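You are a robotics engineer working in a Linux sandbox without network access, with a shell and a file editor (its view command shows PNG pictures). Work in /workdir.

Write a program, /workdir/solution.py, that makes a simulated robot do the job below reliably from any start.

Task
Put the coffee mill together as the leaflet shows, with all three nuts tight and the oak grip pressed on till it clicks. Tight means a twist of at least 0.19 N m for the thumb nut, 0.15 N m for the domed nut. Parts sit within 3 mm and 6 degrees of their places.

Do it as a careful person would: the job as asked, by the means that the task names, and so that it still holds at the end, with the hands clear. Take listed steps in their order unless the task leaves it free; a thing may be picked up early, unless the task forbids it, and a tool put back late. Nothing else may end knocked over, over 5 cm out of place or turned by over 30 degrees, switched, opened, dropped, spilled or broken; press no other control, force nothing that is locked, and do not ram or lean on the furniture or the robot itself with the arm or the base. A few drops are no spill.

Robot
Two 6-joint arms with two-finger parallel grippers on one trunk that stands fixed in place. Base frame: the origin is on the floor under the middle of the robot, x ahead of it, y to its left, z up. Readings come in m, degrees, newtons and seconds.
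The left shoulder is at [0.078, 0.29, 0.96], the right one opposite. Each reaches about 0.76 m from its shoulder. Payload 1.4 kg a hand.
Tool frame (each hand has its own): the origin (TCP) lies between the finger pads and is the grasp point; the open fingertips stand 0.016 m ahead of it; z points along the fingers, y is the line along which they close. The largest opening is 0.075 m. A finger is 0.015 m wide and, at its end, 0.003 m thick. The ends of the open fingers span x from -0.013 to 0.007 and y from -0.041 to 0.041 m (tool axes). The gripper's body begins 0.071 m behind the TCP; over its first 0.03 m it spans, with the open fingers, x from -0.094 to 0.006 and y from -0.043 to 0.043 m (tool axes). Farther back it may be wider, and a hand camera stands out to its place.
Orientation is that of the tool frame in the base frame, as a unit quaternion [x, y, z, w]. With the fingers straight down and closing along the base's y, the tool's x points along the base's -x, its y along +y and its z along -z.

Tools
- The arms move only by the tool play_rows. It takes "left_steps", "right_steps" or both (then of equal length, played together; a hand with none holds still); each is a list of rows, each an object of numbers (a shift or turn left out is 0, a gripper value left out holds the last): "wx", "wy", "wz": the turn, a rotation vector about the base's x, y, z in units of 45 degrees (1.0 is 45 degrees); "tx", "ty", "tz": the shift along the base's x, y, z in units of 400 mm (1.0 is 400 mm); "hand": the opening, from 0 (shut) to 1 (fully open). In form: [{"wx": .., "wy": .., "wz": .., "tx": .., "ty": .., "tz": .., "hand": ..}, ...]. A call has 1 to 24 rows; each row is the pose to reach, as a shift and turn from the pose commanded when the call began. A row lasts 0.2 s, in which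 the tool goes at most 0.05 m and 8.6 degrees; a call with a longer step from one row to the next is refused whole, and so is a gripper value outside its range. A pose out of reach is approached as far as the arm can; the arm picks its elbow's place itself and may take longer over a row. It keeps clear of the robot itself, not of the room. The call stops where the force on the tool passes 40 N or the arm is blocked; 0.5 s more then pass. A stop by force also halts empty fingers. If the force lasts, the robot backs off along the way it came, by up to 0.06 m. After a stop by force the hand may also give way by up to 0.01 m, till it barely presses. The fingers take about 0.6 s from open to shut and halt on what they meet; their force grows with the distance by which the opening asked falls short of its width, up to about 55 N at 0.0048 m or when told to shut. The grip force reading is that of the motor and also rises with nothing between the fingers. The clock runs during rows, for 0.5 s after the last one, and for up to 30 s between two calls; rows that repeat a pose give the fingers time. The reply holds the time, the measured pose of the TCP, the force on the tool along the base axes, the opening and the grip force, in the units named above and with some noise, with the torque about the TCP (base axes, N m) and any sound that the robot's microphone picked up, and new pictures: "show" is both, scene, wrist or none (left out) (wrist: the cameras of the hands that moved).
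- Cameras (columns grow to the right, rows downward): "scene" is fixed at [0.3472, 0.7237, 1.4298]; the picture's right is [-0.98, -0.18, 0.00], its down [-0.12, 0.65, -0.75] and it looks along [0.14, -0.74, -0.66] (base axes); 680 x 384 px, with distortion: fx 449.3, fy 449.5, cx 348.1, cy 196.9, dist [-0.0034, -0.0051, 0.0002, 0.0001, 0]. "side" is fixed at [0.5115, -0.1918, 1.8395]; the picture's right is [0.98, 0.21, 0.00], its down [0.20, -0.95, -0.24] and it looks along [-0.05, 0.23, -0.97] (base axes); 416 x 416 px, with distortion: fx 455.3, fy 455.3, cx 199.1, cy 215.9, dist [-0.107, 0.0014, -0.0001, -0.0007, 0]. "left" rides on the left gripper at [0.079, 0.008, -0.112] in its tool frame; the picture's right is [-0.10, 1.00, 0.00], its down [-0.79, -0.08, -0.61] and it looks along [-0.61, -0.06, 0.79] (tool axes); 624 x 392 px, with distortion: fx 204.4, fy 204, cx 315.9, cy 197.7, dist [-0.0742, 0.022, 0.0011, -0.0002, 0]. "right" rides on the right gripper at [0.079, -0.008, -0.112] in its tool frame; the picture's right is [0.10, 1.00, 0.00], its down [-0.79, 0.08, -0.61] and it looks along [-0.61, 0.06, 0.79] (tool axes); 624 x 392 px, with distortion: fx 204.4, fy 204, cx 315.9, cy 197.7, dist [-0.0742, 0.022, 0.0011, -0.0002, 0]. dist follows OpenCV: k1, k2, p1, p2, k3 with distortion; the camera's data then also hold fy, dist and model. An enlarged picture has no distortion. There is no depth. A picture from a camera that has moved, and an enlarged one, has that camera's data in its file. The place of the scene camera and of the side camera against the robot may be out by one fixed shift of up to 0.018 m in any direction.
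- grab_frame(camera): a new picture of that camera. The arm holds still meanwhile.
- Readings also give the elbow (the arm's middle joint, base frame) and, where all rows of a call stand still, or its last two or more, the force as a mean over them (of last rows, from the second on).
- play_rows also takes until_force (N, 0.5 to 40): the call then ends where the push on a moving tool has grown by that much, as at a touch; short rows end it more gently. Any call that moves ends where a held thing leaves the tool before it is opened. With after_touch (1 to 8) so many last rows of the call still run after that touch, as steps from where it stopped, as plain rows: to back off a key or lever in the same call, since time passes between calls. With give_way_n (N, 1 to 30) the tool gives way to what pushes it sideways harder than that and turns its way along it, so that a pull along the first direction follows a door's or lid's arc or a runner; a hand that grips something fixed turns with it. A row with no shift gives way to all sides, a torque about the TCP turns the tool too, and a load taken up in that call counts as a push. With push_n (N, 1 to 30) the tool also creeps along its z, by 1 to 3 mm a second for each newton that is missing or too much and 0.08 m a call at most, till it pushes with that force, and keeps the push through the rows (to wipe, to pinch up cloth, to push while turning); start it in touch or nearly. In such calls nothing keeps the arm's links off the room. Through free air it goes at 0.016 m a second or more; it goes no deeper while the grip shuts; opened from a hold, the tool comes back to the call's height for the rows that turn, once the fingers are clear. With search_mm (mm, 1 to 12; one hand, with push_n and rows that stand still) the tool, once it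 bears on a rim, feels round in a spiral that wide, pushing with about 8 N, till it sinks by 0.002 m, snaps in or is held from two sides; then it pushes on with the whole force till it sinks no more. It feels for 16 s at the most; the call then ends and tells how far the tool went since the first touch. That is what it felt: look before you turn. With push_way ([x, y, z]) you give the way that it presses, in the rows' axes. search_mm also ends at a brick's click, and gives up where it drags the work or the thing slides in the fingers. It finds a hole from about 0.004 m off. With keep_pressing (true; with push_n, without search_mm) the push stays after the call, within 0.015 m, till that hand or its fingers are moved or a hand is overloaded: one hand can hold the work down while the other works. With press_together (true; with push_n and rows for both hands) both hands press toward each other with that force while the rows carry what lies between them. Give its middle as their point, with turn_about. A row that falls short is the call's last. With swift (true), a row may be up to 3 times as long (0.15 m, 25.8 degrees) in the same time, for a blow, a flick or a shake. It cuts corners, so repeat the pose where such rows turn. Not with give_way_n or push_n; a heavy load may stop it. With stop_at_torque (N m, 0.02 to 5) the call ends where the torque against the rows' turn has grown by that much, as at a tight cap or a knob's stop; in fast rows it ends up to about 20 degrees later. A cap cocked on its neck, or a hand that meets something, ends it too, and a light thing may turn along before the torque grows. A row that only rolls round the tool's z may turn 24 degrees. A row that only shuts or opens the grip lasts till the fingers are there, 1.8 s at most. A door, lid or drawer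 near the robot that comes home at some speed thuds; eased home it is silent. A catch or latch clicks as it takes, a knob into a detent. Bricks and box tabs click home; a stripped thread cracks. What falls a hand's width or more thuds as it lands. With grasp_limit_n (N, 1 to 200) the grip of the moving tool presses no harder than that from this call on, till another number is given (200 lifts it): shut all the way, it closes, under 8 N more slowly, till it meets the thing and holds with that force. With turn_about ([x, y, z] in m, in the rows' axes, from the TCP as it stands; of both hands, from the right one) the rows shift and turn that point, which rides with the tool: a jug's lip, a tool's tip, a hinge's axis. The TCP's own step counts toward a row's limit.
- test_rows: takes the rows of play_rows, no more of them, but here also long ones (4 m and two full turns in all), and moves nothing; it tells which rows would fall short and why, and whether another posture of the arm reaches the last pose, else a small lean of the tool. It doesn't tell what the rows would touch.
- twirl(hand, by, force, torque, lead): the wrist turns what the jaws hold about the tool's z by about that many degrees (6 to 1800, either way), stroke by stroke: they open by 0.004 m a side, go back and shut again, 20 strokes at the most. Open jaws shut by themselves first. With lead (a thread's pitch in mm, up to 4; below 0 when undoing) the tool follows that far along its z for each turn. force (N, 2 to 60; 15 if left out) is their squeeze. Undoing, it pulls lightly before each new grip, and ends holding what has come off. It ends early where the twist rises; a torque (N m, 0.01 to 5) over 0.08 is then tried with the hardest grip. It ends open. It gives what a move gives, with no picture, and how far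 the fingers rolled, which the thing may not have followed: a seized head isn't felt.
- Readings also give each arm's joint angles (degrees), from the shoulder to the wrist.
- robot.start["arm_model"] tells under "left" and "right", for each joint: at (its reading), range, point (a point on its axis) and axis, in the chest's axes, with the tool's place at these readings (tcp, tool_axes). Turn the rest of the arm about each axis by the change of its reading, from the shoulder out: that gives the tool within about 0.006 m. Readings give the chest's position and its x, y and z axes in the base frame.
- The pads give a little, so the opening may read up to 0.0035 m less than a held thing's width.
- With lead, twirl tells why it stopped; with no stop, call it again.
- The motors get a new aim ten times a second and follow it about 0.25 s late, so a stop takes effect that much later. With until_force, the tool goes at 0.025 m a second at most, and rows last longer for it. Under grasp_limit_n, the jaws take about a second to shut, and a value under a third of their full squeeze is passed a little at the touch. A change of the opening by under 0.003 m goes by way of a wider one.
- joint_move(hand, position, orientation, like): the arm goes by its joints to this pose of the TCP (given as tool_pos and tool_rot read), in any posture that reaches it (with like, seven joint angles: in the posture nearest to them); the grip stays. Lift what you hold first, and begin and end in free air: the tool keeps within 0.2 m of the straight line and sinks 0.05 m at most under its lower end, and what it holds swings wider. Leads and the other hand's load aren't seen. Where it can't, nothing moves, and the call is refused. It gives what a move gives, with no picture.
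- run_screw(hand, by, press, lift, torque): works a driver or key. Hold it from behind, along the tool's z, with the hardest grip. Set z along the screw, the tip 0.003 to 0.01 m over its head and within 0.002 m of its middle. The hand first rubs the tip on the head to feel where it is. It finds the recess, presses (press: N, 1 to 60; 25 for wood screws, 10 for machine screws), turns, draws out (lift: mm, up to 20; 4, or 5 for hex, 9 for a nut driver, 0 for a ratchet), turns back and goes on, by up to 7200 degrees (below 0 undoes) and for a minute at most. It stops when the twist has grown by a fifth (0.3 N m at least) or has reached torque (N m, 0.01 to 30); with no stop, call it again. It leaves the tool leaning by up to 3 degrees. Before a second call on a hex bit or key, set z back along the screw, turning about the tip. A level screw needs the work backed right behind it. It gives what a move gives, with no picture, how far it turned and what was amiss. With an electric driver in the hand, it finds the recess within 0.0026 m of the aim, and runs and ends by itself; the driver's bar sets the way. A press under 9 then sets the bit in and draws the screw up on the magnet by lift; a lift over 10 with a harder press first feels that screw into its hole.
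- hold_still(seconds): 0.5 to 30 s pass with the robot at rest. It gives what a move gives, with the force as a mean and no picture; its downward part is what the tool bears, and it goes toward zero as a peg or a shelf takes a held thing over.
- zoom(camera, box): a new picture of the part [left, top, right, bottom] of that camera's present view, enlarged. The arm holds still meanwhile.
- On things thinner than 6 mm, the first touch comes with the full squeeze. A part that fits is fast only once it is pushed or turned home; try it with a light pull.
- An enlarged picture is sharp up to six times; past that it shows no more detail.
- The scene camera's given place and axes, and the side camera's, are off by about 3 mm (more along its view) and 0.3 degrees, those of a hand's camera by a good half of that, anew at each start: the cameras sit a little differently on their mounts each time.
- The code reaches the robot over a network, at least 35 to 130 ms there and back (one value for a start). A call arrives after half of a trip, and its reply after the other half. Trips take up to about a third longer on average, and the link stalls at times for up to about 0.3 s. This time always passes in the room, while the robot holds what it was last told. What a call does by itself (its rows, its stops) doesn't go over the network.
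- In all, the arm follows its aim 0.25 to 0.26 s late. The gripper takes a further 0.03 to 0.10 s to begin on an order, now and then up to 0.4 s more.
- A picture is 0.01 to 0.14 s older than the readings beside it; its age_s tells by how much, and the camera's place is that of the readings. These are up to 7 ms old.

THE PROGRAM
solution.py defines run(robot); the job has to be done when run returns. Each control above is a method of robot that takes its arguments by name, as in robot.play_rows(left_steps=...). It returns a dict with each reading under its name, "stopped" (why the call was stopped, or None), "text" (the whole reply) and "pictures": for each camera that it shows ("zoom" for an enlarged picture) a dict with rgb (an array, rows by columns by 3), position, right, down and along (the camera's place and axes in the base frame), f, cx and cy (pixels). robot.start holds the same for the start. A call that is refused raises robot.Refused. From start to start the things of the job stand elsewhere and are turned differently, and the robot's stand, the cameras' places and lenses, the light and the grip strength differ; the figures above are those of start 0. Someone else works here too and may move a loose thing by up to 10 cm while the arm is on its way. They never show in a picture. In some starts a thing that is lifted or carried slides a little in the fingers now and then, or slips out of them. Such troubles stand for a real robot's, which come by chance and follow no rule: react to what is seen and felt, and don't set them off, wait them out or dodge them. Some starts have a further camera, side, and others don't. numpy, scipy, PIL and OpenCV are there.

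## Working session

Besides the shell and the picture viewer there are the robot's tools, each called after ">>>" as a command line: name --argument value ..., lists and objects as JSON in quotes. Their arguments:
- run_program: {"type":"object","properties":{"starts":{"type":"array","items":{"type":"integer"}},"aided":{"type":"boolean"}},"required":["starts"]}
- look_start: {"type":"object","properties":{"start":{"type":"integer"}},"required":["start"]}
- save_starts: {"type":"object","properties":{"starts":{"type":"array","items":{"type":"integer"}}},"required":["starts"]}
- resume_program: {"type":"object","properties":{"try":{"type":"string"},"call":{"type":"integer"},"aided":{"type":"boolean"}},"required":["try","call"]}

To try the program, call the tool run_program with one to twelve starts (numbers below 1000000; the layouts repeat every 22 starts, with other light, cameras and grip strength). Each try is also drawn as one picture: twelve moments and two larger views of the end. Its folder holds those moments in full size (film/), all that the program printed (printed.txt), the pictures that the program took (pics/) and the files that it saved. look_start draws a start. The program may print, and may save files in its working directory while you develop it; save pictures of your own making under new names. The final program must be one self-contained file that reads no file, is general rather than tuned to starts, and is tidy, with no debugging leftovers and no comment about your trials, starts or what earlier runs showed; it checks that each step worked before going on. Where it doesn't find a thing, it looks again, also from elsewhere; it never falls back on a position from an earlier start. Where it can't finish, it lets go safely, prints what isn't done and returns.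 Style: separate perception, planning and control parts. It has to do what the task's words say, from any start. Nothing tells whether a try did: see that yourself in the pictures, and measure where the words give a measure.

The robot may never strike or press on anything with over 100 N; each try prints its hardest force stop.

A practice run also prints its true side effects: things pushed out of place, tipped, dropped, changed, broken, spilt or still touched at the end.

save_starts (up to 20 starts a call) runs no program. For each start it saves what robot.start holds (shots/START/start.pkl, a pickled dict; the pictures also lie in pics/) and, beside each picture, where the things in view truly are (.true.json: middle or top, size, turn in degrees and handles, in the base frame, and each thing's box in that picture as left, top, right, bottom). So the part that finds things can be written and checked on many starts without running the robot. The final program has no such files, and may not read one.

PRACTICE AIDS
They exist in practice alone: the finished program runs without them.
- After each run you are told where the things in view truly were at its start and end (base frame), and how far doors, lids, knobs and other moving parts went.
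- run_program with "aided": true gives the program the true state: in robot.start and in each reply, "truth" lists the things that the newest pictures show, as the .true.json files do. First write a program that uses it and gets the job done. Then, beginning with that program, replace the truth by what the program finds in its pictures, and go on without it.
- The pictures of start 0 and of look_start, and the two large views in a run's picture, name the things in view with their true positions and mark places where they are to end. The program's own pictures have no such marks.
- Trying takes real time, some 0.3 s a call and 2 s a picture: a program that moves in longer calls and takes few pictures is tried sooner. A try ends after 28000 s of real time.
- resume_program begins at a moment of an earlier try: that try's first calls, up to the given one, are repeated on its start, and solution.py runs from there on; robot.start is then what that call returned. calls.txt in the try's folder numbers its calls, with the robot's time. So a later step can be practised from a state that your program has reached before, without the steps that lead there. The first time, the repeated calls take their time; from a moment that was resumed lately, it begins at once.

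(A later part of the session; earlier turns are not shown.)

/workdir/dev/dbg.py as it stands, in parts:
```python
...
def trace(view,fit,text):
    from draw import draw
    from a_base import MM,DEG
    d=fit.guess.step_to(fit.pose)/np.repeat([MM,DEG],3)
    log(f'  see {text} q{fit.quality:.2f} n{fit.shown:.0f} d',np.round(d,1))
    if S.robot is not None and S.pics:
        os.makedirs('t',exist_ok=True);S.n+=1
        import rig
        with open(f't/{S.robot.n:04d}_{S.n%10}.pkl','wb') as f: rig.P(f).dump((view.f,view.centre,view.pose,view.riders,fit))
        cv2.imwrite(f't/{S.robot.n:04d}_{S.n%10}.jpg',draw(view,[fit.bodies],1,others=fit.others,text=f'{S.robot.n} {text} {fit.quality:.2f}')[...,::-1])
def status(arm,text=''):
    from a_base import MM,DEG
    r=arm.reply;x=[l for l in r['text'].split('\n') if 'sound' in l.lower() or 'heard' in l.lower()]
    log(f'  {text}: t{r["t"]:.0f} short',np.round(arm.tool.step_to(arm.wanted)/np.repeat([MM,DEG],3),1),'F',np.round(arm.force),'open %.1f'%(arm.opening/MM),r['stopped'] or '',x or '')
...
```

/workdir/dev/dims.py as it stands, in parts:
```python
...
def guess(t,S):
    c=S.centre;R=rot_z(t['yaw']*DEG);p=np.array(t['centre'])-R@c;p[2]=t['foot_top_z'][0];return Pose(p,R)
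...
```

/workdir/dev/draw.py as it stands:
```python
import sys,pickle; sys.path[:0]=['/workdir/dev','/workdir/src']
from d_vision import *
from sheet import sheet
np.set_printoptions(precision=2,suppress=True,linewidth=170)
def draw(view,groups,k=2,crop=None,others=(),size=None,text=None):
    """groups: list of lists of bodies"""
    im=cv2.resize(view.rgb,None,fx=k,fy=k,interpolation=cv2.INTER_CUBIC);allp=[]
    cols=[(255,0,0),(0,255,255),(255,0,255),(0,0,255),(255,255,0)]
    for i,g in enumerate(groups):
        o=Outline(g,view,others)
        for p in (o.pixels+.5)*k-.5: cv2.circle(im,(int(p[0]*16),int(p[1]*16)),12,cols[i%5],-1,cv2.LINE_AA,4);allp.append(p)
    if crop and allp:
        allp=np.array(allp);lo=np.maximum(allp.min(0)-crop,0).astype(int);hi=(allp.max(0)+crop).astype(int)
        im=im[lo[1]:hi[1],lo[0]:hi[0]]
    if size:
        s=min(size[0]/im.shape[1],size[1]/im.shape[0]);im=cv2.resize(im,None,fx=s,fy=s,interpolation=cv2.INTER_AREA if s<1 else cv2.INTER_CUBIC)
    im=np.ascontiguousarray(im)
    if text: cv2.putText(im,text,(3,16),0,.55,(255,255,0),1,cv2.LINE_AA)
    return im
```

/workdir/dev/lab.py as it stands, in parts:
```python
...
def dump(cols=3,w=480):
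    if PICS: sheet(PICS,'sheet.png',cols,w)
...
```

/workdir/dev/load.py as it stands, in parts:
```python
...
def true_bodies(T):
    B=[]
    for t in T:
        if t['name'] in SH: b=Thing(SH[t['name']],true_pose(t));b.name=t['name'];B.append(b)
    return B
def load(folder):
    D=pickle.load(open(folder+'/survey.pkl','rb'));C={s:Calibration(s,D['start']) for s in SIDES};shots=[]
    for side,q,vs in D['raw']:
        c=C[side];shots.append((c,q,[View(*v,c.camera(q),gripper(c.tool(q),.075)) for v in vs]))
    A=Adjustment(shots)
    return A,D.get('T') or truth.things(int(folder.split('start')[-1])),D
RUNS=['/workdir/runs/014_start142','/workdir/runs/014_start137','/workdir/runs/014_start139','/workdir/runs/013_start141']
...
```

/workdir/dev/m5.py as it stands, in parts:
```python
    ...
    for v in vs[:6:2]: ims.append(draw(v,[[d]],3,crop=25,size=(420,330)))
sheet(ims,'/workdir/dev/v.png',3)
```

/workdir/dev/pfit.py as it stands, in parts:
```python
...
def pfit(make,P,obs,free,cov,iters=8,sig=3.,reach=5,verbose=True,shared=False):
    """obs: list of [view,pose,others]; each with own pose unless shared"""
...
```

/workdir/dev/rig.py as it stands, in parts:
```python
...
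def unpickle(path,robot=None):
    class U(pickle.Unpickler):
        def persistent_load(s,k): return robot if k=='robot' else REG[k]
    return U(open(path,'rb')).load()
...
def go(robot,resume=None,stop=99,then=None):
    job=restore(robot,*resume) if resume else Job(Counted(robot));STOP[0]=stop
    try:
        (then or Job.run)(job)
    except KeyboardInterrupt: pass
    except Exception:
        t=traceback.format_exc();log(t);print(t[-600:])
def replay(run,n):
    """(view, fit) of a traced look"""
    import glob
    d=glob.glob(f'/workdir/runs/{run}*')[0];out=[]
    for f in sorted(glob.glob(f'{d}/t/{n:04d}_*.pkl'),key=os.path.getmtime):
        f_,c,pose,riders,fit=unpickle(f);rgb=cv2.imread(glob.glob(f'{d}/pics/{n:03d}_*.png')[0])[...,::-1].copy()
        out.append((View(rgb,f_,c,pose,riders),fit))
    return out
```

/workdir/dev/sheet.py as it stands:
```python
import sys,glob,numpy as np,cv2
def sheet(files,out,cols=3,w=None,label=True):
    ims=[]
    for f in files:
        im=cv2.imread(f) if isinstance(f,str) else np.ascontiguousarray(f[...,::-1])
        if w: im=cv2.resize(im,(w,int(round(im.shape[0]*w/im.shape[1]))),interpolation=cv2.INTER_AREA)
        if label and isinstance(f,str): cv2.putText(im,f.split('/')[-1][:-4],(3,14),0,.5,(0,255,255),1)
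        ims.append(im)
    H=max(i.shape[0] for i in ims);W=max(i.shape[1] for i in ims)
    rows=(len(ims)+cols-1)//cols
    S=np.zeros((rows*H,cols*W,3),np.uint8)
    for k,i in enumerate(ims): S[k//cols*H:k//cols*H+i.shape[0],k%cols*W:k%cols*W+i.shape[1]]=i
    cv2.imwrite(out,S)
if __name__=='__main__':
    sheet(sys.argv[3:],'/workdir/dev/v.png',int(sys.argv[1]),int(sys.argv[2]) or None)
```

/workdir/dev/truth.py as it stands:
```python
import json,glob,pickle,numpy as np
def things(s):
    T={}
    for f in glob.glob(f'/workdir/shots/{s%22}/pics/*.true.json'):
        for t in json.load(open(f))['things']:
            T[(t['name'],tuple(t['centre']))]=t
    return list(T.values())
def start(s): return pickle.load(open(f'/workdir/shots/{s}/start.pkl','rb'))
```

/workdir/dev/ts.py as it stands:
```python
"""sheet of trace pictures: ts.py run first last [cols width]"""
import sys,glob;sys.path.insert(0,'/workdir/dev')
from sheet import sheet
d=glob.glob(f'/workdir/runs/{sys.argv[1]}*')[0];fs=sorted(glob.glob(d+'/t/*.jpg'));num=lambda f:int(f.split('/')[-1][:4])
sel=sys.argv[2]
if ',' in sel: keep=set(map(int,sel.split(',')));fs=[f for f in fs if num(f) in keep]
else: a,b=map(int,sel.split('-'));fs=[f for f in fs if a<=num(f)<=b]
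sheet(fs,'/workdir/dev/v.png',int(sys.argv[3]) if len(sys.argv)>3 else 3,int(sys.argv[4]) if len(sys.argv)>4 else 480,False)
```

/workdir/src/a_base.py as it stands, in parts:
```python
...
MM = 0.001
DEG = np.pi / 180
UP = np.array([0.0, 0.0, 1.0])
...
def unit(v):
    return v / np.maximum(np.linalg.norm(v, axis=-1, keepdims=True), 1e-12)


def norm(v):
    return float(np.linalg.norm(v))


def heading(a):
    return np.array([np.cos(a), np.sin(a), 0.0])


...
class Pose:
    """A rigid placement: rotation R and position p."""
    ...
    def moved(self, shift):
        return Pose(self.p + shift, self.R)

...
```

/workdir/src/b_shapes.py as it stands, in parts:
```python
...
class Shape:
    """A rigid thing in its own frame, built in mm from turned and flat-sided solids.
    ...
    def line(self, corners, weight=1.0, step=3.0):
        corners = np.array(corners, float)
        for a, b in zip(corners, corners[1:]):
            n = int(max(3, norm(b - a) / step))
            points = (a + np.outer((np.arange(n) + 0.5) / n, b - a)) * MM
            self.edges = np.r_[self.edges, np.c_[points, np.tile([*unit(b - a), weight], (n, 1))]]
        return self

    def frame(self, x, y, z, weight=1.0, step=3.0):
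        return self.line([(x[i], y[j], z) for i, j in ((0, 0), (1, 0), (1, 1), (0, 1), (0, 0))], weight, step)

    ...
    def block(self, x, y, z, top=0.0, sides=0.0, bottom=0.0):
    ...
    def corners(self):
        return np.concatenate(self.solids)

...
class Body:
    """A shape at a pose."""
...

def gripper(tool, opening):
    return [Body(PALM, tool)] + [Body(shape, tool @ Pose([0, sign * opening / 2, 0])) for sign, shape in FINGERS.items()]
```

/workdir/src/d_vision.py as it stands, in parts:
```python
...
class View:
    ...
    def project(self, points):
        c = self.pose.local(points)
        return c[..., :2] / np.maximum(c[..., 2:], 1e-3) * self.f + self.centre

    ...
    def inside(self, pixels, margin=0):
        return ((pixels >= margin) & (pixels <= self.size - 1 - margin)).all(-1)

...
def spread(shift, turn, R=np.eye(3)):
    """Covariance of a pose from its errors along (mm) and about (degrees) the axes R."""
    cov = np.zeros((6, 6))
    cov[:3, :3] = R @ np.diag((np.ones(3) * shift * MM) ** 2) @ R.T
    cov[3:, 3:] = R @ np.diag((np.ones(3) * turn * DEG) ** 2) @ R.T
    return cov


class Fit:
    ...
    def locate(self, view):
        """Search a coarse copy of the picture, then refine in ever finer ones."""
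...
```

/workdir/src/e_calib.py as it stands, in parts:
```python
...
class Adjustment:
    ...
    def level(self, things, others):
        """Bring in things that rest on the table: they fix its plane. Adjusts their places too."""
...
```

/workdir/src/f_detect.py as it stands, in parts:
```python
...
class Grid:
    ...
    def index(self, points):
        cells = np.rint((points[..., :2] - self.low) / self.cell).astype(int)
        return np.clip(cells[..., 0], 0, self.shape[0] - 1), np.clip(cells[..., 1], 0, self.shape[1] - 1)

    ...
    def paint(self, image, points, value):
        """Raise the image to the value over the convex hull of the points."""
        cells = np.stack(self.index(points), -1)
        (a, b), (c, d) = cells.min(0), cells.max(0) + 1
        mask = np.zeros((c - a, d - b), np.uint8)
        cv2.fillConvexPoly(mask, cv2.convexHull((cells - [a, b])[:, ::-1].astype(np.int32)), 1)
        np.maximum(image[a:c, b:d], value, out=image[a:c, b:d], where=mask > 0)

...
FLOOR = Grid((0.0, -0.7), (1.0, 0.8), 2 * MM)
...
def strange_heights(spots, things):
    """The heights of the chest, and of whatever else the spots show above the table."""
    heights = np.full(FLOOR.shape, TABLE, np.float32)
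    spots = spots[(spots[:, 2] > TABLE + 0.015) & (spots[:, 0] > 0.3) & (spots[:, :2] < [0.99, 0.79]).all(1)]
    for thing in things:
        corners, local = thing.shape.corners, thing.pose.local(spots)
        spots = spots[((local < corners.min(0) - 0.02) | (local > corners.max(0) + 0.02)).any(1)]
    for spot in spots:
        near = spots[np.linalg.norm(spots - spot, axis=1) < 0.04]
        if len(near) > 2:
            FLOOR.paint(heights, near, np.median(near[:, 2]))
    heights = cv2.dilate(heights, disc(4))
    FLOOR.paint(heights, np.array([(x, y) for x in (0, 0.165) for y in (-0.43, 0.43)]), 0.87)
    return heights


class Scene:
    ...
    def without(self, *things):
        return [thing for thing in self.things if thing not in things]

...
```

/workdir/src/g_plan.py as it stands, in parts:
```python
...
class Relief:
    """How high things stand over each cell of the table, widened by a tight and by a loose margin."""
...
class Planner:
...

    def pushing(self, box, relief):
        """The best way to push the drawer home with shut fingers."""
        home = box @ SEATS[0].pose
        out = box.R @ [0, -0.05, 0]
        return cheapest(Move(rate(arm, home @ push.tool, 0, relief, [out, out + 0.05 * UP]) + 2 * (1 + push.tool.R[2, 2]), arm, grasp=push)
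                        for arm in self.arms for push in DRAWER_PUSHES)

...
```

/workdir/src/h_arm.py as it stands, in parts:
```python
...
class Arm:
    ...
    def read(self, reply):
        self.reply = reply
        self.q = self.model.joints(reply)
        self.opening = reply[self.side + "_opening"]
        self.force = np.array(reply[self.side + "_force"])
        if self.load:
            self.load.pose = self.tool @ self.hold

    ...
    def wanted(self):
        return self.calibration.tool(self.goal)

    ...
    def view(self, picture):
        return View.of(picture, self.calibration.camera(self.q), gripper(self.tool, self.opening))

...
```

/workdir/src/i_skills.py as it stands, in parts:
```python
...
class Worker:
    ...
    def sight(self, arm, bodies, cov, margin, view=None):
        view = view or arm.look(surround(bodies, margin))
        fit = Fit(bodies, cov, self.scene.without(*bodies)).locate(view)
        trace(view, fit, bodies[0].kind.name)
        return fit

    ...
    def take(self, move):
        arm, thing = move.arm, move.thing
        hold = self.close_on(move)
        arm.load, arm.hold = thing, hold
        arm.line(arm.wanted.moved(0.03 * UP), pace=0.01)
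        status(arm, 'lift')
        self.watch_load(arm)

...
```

```bash
cd /workdir; python - <<'E'
p='dev/dbg.py';s=open(p).read()
s=s.replace("dump((view.f,view.centre,view.pose,view.riders,fit))","dump((cv2.imencode('.png',view.rgb)[1],view.f,view.centre,view.pose,view.riders,fit))")
open(p,'w').write(s)
p='dev/rig.py';s=open(p).read()
s=s.replace("f_,c,pose,riders,fit=unpickle(f);rgb=cv2.imread(glob.glob(f'{d}/pics/{n:03d}_*.png')[0])[...,::-1].copy()","png,f_,c,pose,riders,fit=unpickle(f);rgb=cv2.imdecode(png,1)")
open(p,'w').write(s)
p='src/b_shapes.py';s=open(p).read()
s=s.replace('''

def gripper(''','''CHEST = Body(Shape().block((0, 166), (-430, 430), (793, 862)), Pose())


def gripper(''')
open(p,'w').write(s)
p='src/f_detect.py';s=open(p).read()
s=s.replace("FLOOR.paint(heights, np.array([(x, y) for x in (0, 0.165) for y in (-0.43, 0.43)]), 0.87)","FLOOR.paint(heights, CHEST.shape.corners, CHEST.shape.corners[:, 2].max())")
open(p,'w').write(s)
p='src/i_skills.py';s=open(p).read()
s=s.replace("fit = Fit(bodies, cov, self.scene.without(*bodies)).locate(view)","fit = Fit(bodies, cov, [CHEST, *self.scene.without(*bodies)]).locate(view)")
s=s.replace("""        arm.line(arm.wanted.moved(0.03 * UP), pace=0.01)
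        status(arm, 'lift')""","""        arm.line(*[arm.wanted.moved(shift) for shift in self.planner.lift_off(thing)], pace=0.01)
        status(arm, 'lift')""")
open(p,'w').write(s)
p='src/g_plan.py';s=open(p).read()
s=s.replace('''    def pushing(self, box, relief):''','''    def lift_off(self, thing):
        """The shifts that raise a thing from the table, and first draw it out if it lies under the chest."""
        skin = thing.pose(thing.shape.skin)
        short = CHEST.shape.corners[:, 0].max() + 0.012 - skin[:, 0].min()
        if short < 0:
            return [0.03 * UP]
        taken = Relief(self.scene, self.scene.without(thing)).heights > np.maximum(self.scene.strange, TABLE + MM)
        space = cv2.distanceTransform((~taken).astype(np.uint8), cv2.DIST_L2, 5) * FLOOR.cell
        shifts = [heading(a) * short / np.cos(a) + 0.003 * UP for a in np.arange(-70, 71, 10) * DEG]
        shift = max(shifts, key=lambda shift: min(space[FLOOR.index(skin + shift)].min(), 0.01) - 0.03 * norm(shift))
        return [0.003 * UP, shift, shift + 0.03 * UP]

    def pushing(self, box, relief):''')
open(p,'w').write(s)
E
cat > solution.py <<'E'
import sys; sys.path[:0]=['/workdir/dev','/workdir/src']
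from rig import *
def run(robot):
    go(robot,('020_start20',84),stop=9)
E
python dev/dry.py 20 | tail -1
```

```text
cpu 12 sim 477
```

>>> resume_program --try "020_start20" --call 84

```text
start 20: the program ran to its end; ended at 181 s after 68 calls; force stops 0; side effects: none; picture: runs/021_start20/film.png
truly, at the start (base frame, m): mill box middle [0.423, 0.115, 0.816], turned 133.0 degrees; grounds drawer middle [0.219, 0.134, 0.763], turned -50.0 degrees; ring burr middle [0.291, 0.419, 0.75], turned -33.0 degrees; burr spindle middle [0.65, 0.047, 0.82], turned -60.0 degrees; copper hopper middle [0.398, 0.303, 0.76], turned 36.0 degrees; iron bridge middle [0.589, -0.122, 0.748], turned 6.0 degrees; coil spring middle [0.473, -0.04, 0.748], turned 107.0 degrees; grind wheel middle [0.436, -0.14, 0.746], turned -122.0 degrees; nylon collar middle [0.579, 0.134, 0.745], turned -78.0 degrees; iron crank middle [0.529, 0.002, 0.757], turned -72.0 degrees; long brass spacer middle [0.416, -0.066, 0.761], turned -115.0 degrees; long brass spacer middle [0.478, -0.165, 0.761], turned -149.0 degrees; domed nut middle [0.5, -0.214, 0.751], turned 127.0 degrees; oak grip middle [0.499, 0.245, 0.758], turned 123.0 degrees; thumb nut middle [0.287, 0.056, 0.746], turned 80.0 degrees; thumb nut middle [0.342, -0.07, 0.746], turned -106.0 degrees
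truly, at the end (base frame, m): mill box middle [0.277, 0.043, 0.816], turned 168.0 degrees; grounds drawer middle [0.289, 0.167, 0.775], turned -175.0 degrees; ring burr middle [0.291, 0.419, 0.75], turned -33.0 degrees; burr spindle middle [0.65, 0.047, 0.82], turned -60.0 degrees; copper hopper middle [0.398, 0.303, 0.76], turned 36.0 degrees; iron bridge middle [0.589, -0.122, 0.748], turned 6.0 degrees; coil spring middle [0.473, -0.04, 0.748], turned 107.0 degrees; grind wheel middle [0.436, -0.14, 0.746], turned -122.0 degrees; nylon collar middle [0.579, 0.134, 0.745], turned -78.0 degrees; iron crank middle [0.529, 0.002, 0.757], turned -72.0 degrees; long brass spacer middle [0.416, -0.066, 0.761], turned -115.0 degrees; long brass spacer middle [0.478, -0.165, 0.761], turned -149.0 degrees; domed nut middle [0.5, -0.214, 0.751], turned 127.0 degrees; oak grip middle [0.499, 0.245, 0.758], turned 123.0 degrees; thumb nut middle [0.305, -0.053, 0.746], turned 60.0 degrees; thumb nut middle [0.342, -0.07, 0.746], turned -106.0 degrees
 in SEATS]
                                                               ~~~~~~~~^^^^^^
  File "/workdir/src/j_job.py", line 57, in fit
    worker.slide_drawer(move)
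    ~~~~~~~~~~~~~~~~~~~^^^^^^
  File "/workdir/src/i_skills.py", line 227, in slide_drawer
    self.inspect(arm, drawer, Planner.DRAWER_IN)
    ~~~~~~~~~~~~^^^^^^^^^^^^^^^^^^^^^^^^^^^^^^^^
  File "/workdir/src/i_skills.py", line 204, in inspect
    self.watch_mill(arm, 2)
    ~~~~~~~~~~~~~~~^^^^^^^^
  File "/workdir/src/i_skills.py", line 50, in watch_mill
    raise Lost(self.scene.box)
i_skills.Lost: the box is not where it was
```

```bash
cd /workdir; grep -v '^ \|^$' runs/021_start20/log.txt | cut -c1-150 | head -70; python dev/ts.py 021 86,88,92,94,110,112,117,118,120,135,137,139 3 480; ls runs/021_start20/t/*.jpg | xargs -n1 basename | tr '\n' ' '
```

```text
84 work place 3.48 right [0.28 0.09 0.74] 178.06 from [0.42 0.11 0.74] 133.06
84 CLEAR drawer 1.36 left [0.36 0.46 0.74]
85   travel: t88 short [0. 0. 0. 0. 0. 0.] F [-0. -2. -0.] open 19.0  
86   see drawer q0.68 n243 d [-0.4 -4.   6.2  0.1 -0.2  0.1]
88   see drawer q0.68 n242 d [-0.1 -0.9 -0.7 -0.2  0.1 -0.2]
89   off [ 1.24 -2.29  0.58]
90   grip: t92 short [-1.2 -0.1 -0.   0.1  0.2 -0.1] F [-0. -1.  1.] open 6.4  
91   lift: t95 short [0. 0. 0. 0. 0. 0.] F [ 0.  1. -2.] open 6.4  
92   see drawer q0.61 n249 d [-2.1  0.7 -0.2 -1.7 -1.2  0.1]
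93   travel: t99 short [0. 0. 0. 0. 0. 0.] F [ 0. -0. -1.] open 6.4  
94   see drawer q0.60 n245 d [ 1.4  0.1 -1.  -0.6 -0.7 -0.7]
96   down: t102 short [ 0.1  0.1 -9.   0.3  0.1  0. ] F [-2. -1.  7.] open 6.4  
99   see drawer q0.62 n239 d [ 1.9 -1.9  6.1  0.1 -0.5  0.5]
99 CLEAR thumb nut 0.04 left [ 0.32 -0.03  0.74]
100   travel: t109 short [0. 0. 0. 0. 0. 0.] F [ 0. -0.  0.] open 36.4  
101   see thumb nut q0.72 n76 d [ 2.5 -3.2 -2.5  0.1  0.3  0.1]
103   see thumb nut q0.74 n75 d [ 0.8  0.3 -0.3  0.3 -0.1 -0. ]
104   off [ 0.39  0.94 -0.21]
105   grip: t114 short [-0.7 -0.7 -0.2  0.1 -0.1 -0.3] F [-1.  1. -0.] open 24.4  
106   lift: t116 short [0. 0. 0. 0. 0. 0.] F [-1.  0. -1.] open 24.0  
107   see thumb nut q0.65 n73 d [-0.6 -0.   0.5  0.1  0.4  0. ]
108   travel: t118 short [0. 0. 0. 0. 0. 0.] F [-0. -0.  0.] open 24.0  
109   see thumb nut q0.69 n73 d [ 0.1  0.3  0.6 -0.1 -0.7  0. ]
111   down: t121 short [ 1.3 -0.9 -1.  -0.2 -0.1  0. ] F [-0. -1.  3.] open 24.0  
114   see thumb nut q0.77 n77 d [ 0.   0.4 -1.6  0.2  0.  -0. ]
115   travel: t128 short [0. 0. 0. 0. 0. 0.] F [-0. -1. -0.] open 36.0  
116   travel: t132 short [0. 0. 0. 0. 0. 0.] F [-1. -2. -0.] open 55.0  
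117   see box q0.84 n580 d [ 2.   0.9  1.1  0.  -0.1  0. ]
119   see box q0.83 n561 d [ 0.7 -0.9  0.1  0.   0.  -0.1]
120   off [ 4.39 -0.04  1.79]
121   grip: t139 short [ 1.2 -1.6 -0.4 -0.3 -0.1 -0.2] F [0. 1. 0.] open 40.0  
123   dragged: t146 short [-9.4 -5.5  1.4 -1.4  1.3  1.5] F [ 3.  2. -4.] open 40.0  
126   see box q0.86 n573 d [ 0.3 -4.  -1.7 -1.2  1.4 -0.9]
126   box off goal [-12.04  -2.65  -0.01  -0.15  -0.05   2.41]
126 CHECKPOINT 126 done 2 cpu 21
126 MOVE drawer True 0.82 left [0.37 0.45 0.75] lean 0.16
127   travel: t154 short [0. 0. 0. 0. 0. 0.] F [ 1. -0.  0.] open 55.2  
128   travel: t156 short [0. 0. 0. 0. 0. 0.] F [-1.  0.  1.] open 28.0  
129   see drawer q0.58 n284 d [-2.2 -1.7 -0.7  0.4 -0.4  0. ]
131   see drawer q0.60 n300 d [ 0.6  0.9 -1.3  0.  -0.1  0.2]
132   off [-1.54 -0.68  0.51]
133   grip: t161 short [ 0.2 -0.7 -0.6  0.1 -0.1 -0. ] F [-1. -0.  0.] open 14.4  
134   lift: t162 short [0. 0. 0. 0. 0. 0.] F [ 1.  1. -2.] open 14.4  
135   see drawer q0.61 n256 d [-1.4  1.2 -2.3 -0.  -0.2 -0.1]
136   travel: t166 short [0. 0. 0. 0. 0. 0.] F [ 0.  1. -1.] open 14.4  
137   see drawer q0.62 n255 d [-0.1  1.   0.8  0.5 -0.1  0.1]
138   see box q0.78 n442 d [ 1.1 -2.8 -0.2 -0.3  0.   0. ]
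140   see box q0.80 n431 d [ 0.1 -0.2 -0.1 -0.   0.  -0.1]
140   miss [ 2.14 -2.3  -1.79 -0.08 -0.09  0.04]
142   see box q0.79 n436 d [ 0.5 -0.3  0.2 -0.  -0.1  0. ]
142   miss [ 0.63 -1.54 -1.67 -0.07  0.02  0.1 ]
144   see box q0.79 n419 d [ 0.   0.1 -0.1  0.   0.   0.1]
144   miss [-2.64 -0.77 -1.11  0.03  0.69 -0.24]
146   see box q0.79 n409 d [-0.4  0.  -0.1 -0.   0.   0. ]
146   miss [-0.93 -0.2  -1.52  0.28  0.28  0.16]
147   ledge [  -0.2  -184.26   16.98]: t173 short [-0.1 -0.4 -4.6  0.1  0.2  0.2] F [-1.  3.  5.] open 14.4  
148   entered [   1.2  -182.79   18.36]: t176 short [ -0.5 -16.7  -5.8  -2.7  -0.3  -0.5] F [-0.  9.  4.] open 14.6  
149   in [   1.46 -126.53   19.52]: t178 short [ -0.6 -21.3  -7.3  -4.2  -0.1  -1. ] F [-0.  9.  5.] open 14.6  
152   see box q0.19 n547 d [-4.5 -2.   0.8  0.4 -0.3 -0.9]
152 Traceback (most recent call last):
i_skills.Lost: the box is not where it was
0086_1.jpg 0088_2.jpg 0092_3.jpg 0094_4.jpg 0099_5.jpg 0101_6.jpg 0103_7.jpg 0107_8.jpg 0109_9.jpg 0114_0.jpg 0117_1.jpg 0119_2.jpg 0126_3.jpg 0129_4.jpg 0131_5.jpg 0135_6.jpg 0137_7.jpg 0138_8.jpg 0140_9.jpg 0142_0.jpg 0144_1.jpg 0146_2.jpg 0152_3.jpg 
```

```bash
cd /workdir; cat > dev/m9.py <<'E'
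from rig import *
from draw import *
print({tuple(t['size']) for n in range(22) for t in truth.things(n) if 'drawer' in t['name']})
ims=[]
for n in(86,129,135,146):
    v,f=replay('021',n)[0];g=[Body(s,f.guess@p) for s,p in f.members]
    ims.append(draw(v,[f.bodies],2,others=f.others,size=(760,478)))
sheet(ims,'/workdir/dev/v.png',2)
E
python dev/m9.py
```

```text
{(0.1, 0.146, 0.046)}
```

View /workdir/dev/v.png

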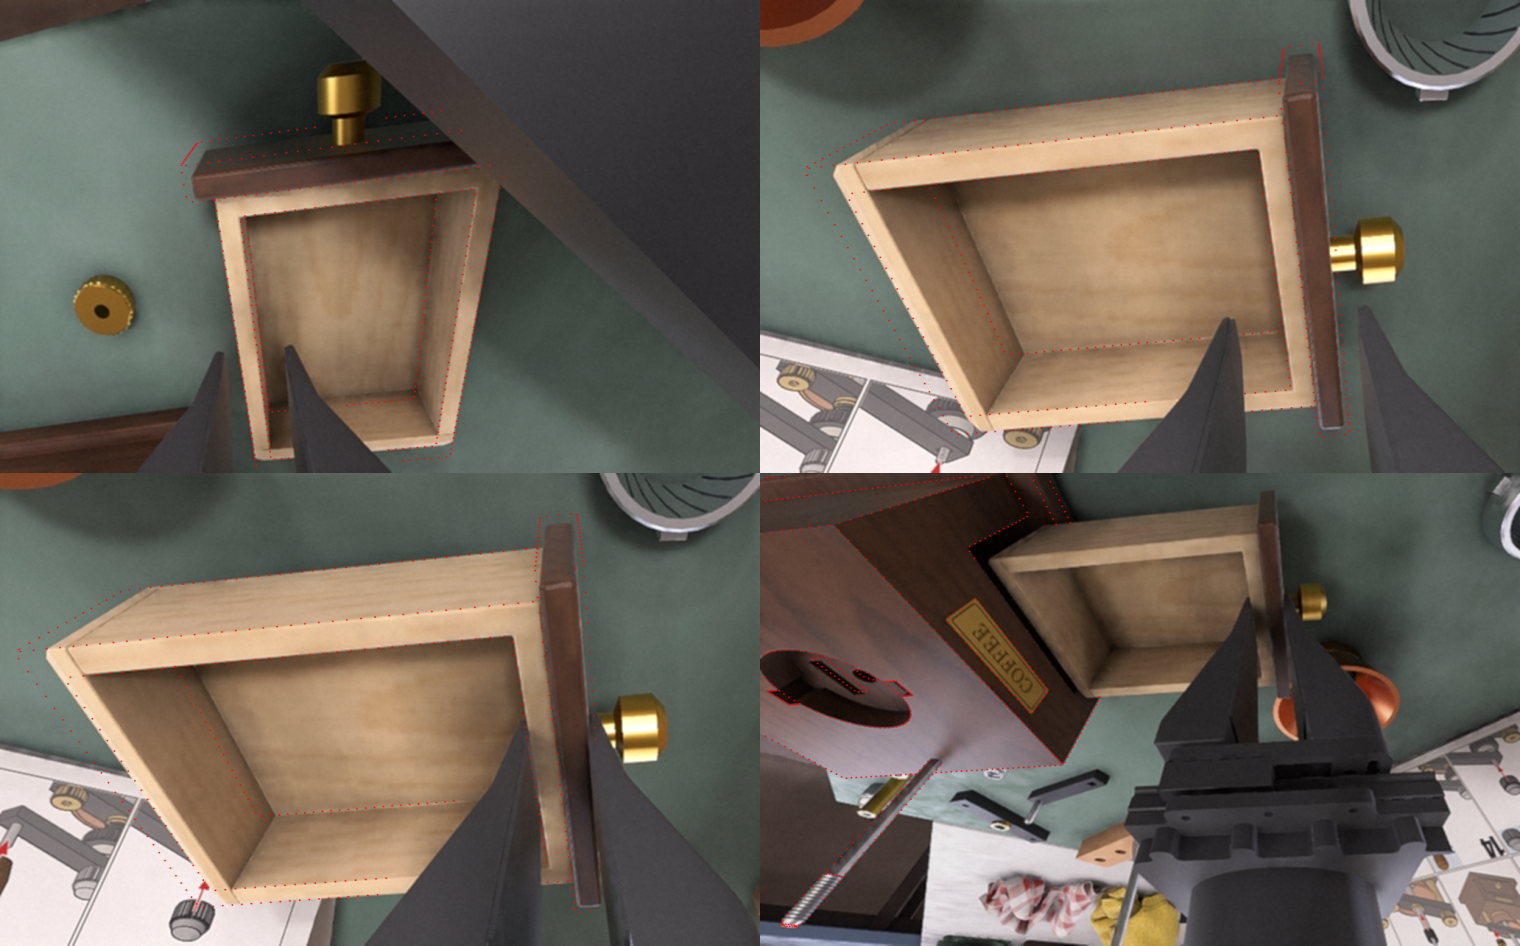

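```bash
cd /workdir; cat dev/pfit.py dev/m3.py; sed -n 60,100p dev/dims.py | cut -c1-220 | head -20
```

```text
from draw import *
def pfit(make,P,obs,free,cov,iters=8,sig=3.,reach=5,verbose=True,shared=False):
    """obs: list of [view,pose,others]; each with own pose unless shared"""
    P={k:v+1e-2*(k in free)*.37 for k,v in P.items()};P0=dict(P);n=len(free);g0=[o[1] for o in obs]
    for it in range(iters):
        S=make(P);Sd=[make({**P,k:P[k]+1e-4}) for k in free]
        N=n+6*(1 if shared else len(obs));H=np.zeros((N,N));g=np.zeros(N);Q=[]
        H[:n,:n]=np.eye(n)/sig**2;g[:n]=-np.array([P[k]-P0[k] for k in free])/sig**2
        width=max(.7,2.5*.7**it)
        for j,(v,T,oth) in enumerate(obs):
            b=[Body(S,T)];o=Outline(b,v,oth)
            if len(o.points)<5: Q.append(0);continue
            eye=T.local(v.pose.p);E=S.contour(eye);seen=v.sees(T(E[:,:3]),[*b,*oth])
            J6=o.jacobian(T.p);Jp=np.zeros((len(J6),n))
            for k,s in enumerate(Sd):
                E2=s.contour(eye)
                if len(E2)==len(E): Jp[:,k]=(J6[:,:3]*(((E2-E)[seen,:3])@T.R.T)).sum(1)/1e-4
            pl,st=o.peaks(v,reach);pull=st/(1+(pl/width)**2)**2;c=pull.argmax(1);r=pl[np.arange(len(c)),c];w=pull.max(1)*o.weight/.3**2*.3
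            Q.append((st*np.exp(-.5*pl**2)).max(1)@o.weight/o.weight.sum())
            jj=0 if shared else j
            idx=np.r_[np.arange(n),n+6*jj+np.arange(6)];J=np.c_[Jp,J6]
            H[np.ix_(idx,idx)]+=J.T*w@J;g[idx]+=J.T@(w*r)
        for j in range(1 if shared else len(obs)):
            s=slice(n+6*j,n+6*j+6);I=np.linalg.inv(cov);H[s,s]+=I;g[s]-=I@g0[j].step_to(obs[j][1])
        x=np.linalg.solve(H,g)
        for k,f in enumerate(free): P[f]+=x[k]
        for j,o in enumerate(obs): jj=0 if shared else j;o[1]=o[1].nudged(x[n+6*jj:n+6*jj+6])
    sd=np.sqrt(np.diag(np.linalg.inv(H))[:n])
    if verbose: print('Q',np.round(Q,2)[:14]);print(' '.join(f'{k}={P[k]:.2f}({s:.2f})' for k,s in zip(free,sd)))
    return P
from load import *
from pfit import pfit
import dims,json
DS=[load(f) for f in RUNS[:3]]
names=sys.argv[1:] or list(dims.MAKE)
# gauge: box fit on the plain views
ims=[];out={}
for D in DS:
    t=[t for t in D['T'] if t['name']=='mill box'][0];S=dims.box(dims.P0['box']);g=dims.guess(t,S);vs=D['views']
    F=Fit([Body(S,g)],spread(15,2)).refine([v.shrunk(3) for v in vs],5,3).refine([v.shrunk(2) for v in vs]).refine(vs)
    D['G']=F.pose@g.inv();print('gauge',round(F.quality,2),g.step_to(F.pose)/([MM]*3+[DEG]*3))
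for name in names:
    make,P,fixed=dims.MAKE[name];S=make(P);obs=[]
    for D in DS:
        for i,v,k in D['close']:
            t=D['T'][i]
            if t['name']!=name or t['tilt']>1: continue
            F=Fit([Body(S,D['G']@dims.guess(t,S))],spread(4,.5 if name not in('mill box','grounds drawer') else 1)).locate(v)
            if F.shown>15: obs.append((F.quality,[v,F.pose,()]))
    obs.sort(key=lambda x:-x[0]);obs=[o for q,o in obs[:max(6,len(obs)*2//3)]][:20]
    print(name,len(obs));cov=spread(1.5,.4) if name not in('mill box','grounds drawer') else spread(2,1)
    for r in range(2): P=pfit(make,P,obs,[k for k in P if k not in fixed],cov,iters=6,reach=7,verbose=r)
    S=make(P);out[name]=P
    ims+=[draw(o[0],[[Body(S,o[1])]],2,14,size=(460,400)) for o in obs[:1]+obs[3:4]]
sheet(ims,"/workdir/dev/v.png",4)
def box(p):
    s=Shape();bx,by0,by1,bz,x,y,z,ow,oz,sx,sz,pr,nw,nl=[p[k] for k in 'bx by0 by1 bz x y z ow oz sx sz pr nw nl'.split()]
    s.block((-bx,bx),(by0,by1),(0,bz),0,.5,0).frame((-bx,bx),(by0,by1),p['b0'],.5).frame((-bx+p['c'],bx-p['c']),(by0+p['c'],by1-p['c']),bz,.7)
    s.block((-x,x),(-y,y),(oz,z),top=1).block((-x,-ow),(-y,y),(bz,oz)).block((ow,x),(-y,y),(bz,oz)).block((-ow,ow),(y-10,y),(bz,oz))
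    for a in(-x,x):
        for b in(-y,y): s.line([(a,b,bz),(a,b,z)],.7)
    s.line([(-ow,-y,bz),(-ow,-y,oz),(ow,-y,oz),(ow,-y,bz)],.7)
    s.line([(-ow,-y,bz),(-x,-y,bz),(-x,y,bz),(x,y,bz),(x,-y,bz),(ow,-y,bz)],.3)
    s.circle(pr,z,1)
    for k in(-1,1): s.line([(-nw,k*pr,z),(-nw,k*nl,z),(nw,k*nl,z),(nw,k*pr,z)],1,1)
    py=-y-p['pt'];s.line([(-p['px'],py,p['p0']),(p['px'],py,p['p0']),(p['px'],py,p['p1']),(-p['px'],py,p['p1']),(-p['px'],py,p['p0'])],1)
    s.solids.pop(1);s.hulls.pop(1);s.block((-x,x),(-y,-pr-1),(oz,z)).block((-x,x),(pr+1,y),(oz,z)).block((-x,-pr-1),(-y,y),(oz,z)).block((pr+1,x),(-y,y),(oz,z)).turned([(pr+1,z,0),(pr,z,0),(pr,p['pz'],0),(0,p['pz'],0)])
    s.circle(p['hr'],p['pz'],1)
    for k in(-1,1): s.frame((-p['kx'],p['kx']),(k*p['k0'],k*p['k1']),p['pz'],1,2)
    for a in(-sx,sx): s.turned([(p['sr'],z,0),(p['sr'],p['tz'],1),(p['sr2'],p['tz']+.01,0),(p['sr2'],sz-1.6,0),(p['sr3'],sz,1),(0,sz,0)],at=(a,0),outline=1)
    return s
P0['box']=dict(bx=74,by0=-77,by1=74,bz=12,b0=.5,c=.5,x=65,y=65,z=86,ow=45,oz=54.4,sx=54,sz=150.5,pr=24.4,nw=4.5,nl=29.4,px=28,p0=65,p1=80.5,pt=.5,hr=4.5,pz=73,sr=2.8,sr2=3,sr3=1.8,tz=136,kx=11,k0=11,k1=17)
MAKE['mill box']=(box,P0['box'],['x','bz'])
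def grip(p): return Shape().turned([(0,0,0),(p['r0'],0,.7),(p['r1'],8,0),(p['r2'],16,0),(p['r'],p['z1'],1),(p['r3'],30,0),(p['r4'],34,0),(p['r5'],p['z'],.3),(0,p['z'],0)],outline=1)
MAKE['oak grip']=(grip,dict(r0=9,r1=11,r2=12.6,r=13,z1=23,r3=12.8,r4=11.5,r5=9,z=37),['z'])
```

```bash
cd /workdir; cat > dev/m10.py <<'E'
from rig import *
from load import *
from pfit import pfit
import dims
builtins.log=lambda *a:None
def drawer(p):
    s=Shape().block((-p['fx'],p['fx']),(p['fy'],0),(0,p['fz']),1,.5,.5)
    x,xi,y,yi,y0,z=[p[k] for k in 'x xi y yi y0 z'.split()]
    s.block((-x,-xi),(0,yi),(0,z)).block((xi,x),(0,yi),(0,z)).block((-xi,xi),(yi,p['yt']),(0,z)).block((-xi,xi),(0,y0),(0,z)).block((-xi,xi),(0,y),(0,p['b']))
    for k in(-1,1): s.line([(k*x,0,z),(k*x,yi,z)]).line([(k*x,0,0),(k*x,yi,0)],.5)
    s.line([(-xi,p['yt'],z),(xi,p['yt'],z)]).line([(-xi,y,0),(xi,y,0)],.5)
    return s.frame((-xi,xi),(y0,yi),z,.8).frame((-xi,xi),(y0,yi),p['b'],.2)
for f in RUNS+['/workdir/runs/020_start20']:
    A,T,D=load(f);B=true_bodies(T);A.level([b for b in B if b.pose.tilt<.1 and b.pose.p[2]<.742],[])
    d=[b for b in B if b.kind is DRAWER][0];obs=[]
    for _,_,views in A.shots:
        for v in views:
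            if v.inside(v.project(d.centre),20): obs.append([v,d.pose,[CHEST]+[b for b in B if b is not d]])
    P=dict(fx=49.2,fy=-9.4,fz=46,x=41.8,xi=35,y=115,yt=113,yi=108,y0=7,z=40.2,b=6);print(f[-9:],len(obs))
    for r in range(3): P=pfit(drawer,P,obs,list(P),spread([2,2,.05],[.05,.05,1]),iters=6,reach=9-2*r,verbose=r==2,shared=True)
E
python dev/m10.py | sed 's/([0-9.]*)//g'
```

```text
_start142 18
Q [0.76 0.74 0.57 0.62 0.53 0.68 0.47 0.78 0.8  0.84 0.72 0.7  0.82 0.7 ]
fx=46.34 fy=-7.06 fz=45.26 x=40.73 xi=33.95 y=115.01 yt=115.83 yi=108.14 y0=7.71 z=39.87 b=10.58
_start137 11
Q [0.87 0.82 0.81 0.76 0.75 0.78 0.78 0.71 0.71 0.68 0.8 ]
fx=46.66 fy=-10.59 fz=46.01 x=41.07 xi=33.99 y=114.02 yt=114.40 yi=105.05 y0=3.82 z=39.52 b=8.17
_start139 19
Q [0.85 0.91 0.8  0.57 0.86 0.87 0.9  0.75 0.85 0.82 0.78 0.78 0.79 0.86]
fx=48.85 fy=-7.51 fz=46.27 x=43.83 xi=36.97 y=115.49 yt=115.05 yi=107.15 y0=7.14 z=40.93 b=6.35
_start141 17
Q [0.9  0.82 0.85 0.88 0.81 0.89 0.9  0.89 0.81 0.86 0.91 0.91 0.9  0.85]
fx=49.17 fy=-7.30 fz=44.83 x=44.01 xi=37.02 y=116.22 yt=116.25 yi=107.91 y0=7.51 z=39.66 b=4.85
0_start20 11
Q [0.69 0.68 0.69 0.72 0.92 0.84 0.84 0.85 0.85 0.84 0.8 ]
fx=46.11 fy=-6.59 fz=45.30 x=40.73 xi=33.88 y=115.72 yt=116.47 yi=108.92 y0=8.01 z=39.19 b=9.32
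```

```bash
cd /workdir; sed -i 's/P=dict(fx=49.2.*b=6)/P=dict(fx=49.5,fy=-7.3,fz=45.5,x=44,xi=37,y=115.5,yt=115.5,yi=108,y0=7,z=40,b=5)/; s/reach=9-2\*r/reach=7-r/' dev/m10.py; python dev/m10.py | sed 's/([0-9.]*)//g'; cat >> dev/m10.py <<'E'
E
sed '/^for f in RUNS/,$d' dev/m10.py > dev/m11.py; cat >> dev/m11.py <<'E'
P=dict(fx=49.5,fy=-7.3,fz=45.5,x=44,xi=37,y=115.5,yt=115.5,yi=108,y0=7,z=40,b=5);obs=[]
for n in(86,88,92,94,99,129,131,135,137):
    v,f=replay('021',n)[0];away=unit(f.pose.p-v.pose.p)
    g=Fit([Body(drawer(P),f.pose.moved(away*.006))],spread(4,1),f.others).locate(v);obs.append([v,g.pose,f.others])
for r in range(2): P=pfit(drawer,P,obs,[k for k in P if k!='fx'],spread(3,1),iters=6,reach=7,verbose=r==1)
sheet([draw(o[0],[[Body(drawer(P),o[1])]],2,others=o[2],size=(700,440)) for o in obs[0:8:7]],'/workdir/dev/v.png',2)
E
python dev/m11.py | sed 's/([0-9.]*)//g'
```

```text
_start142 18
Q [0.84 0.87 0.72 0.72 0.6  0.71 0.52 0.87 0.83 0.87 0.81 0.77 0.89 0.73]
fx=49.26 fy=-7.53 fz=44.00 x=44.04 xi=37.28 y=116.23 yt=115.38 yi=107.63 y0=7.20 z=40.06 b=4.74
_start137 11
Q [0.93 0.89 0.89 0.82 0.85 0.81 0.86 0.82 0.83 0.76 0.85]
fx=49.23 fy=-10.59 fz=45.97 x=44.45 xi=37.30 y=114.50 yt=114.46 yi=105.07 y0=3.90 z=39.68 b=4.67
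_start139 19
Q [0.85 0.91 0.81 0.57 0.87 0.87 0.9  0.75 0.85 0.82 0.78 0.78 0.79 0.86]
fx=48.87 fy=-7.50 fz=46.26 x=43.83 xi=36.97 y=115.51 yt=115.07 yi=107.17 y0=7.16 z=40.98 b=6.39
_start141 17
Q [0.89 0.84 0.89 0.92 0.82 0.88 0.94 0.94 0.81 0.87 0.91 0.91 0.89 0.87]
fx=49.35 fy=-7.04 fz=45.15 x=44.06 xi=37.07 y=115.51 yt=117.42 yi=108.12 y0=7.67 z=39.68 b=4.94
0_start20 11
Q [0.78 0.79 0.82 0.82 0.92 0.89 0.9  0.93 0.94 0.88 0.88]
fx=49.84 fy=-6.59 fz=45.25 x=44.40 xi=37.42 y=115.51 yt=118.26 yi=109.29 y0=8.10 z=38.79 b=3.59
Q [0.77 0.81 0.8  0.78 0.83 0.86 0.84 0.86 0.85]
fy=-7.63 fz=45.01 x=44.22 xi=37.28 y=115.51 yt=114.53 yi=108.16 y0=6.87 z=39.33 b=3.60
```

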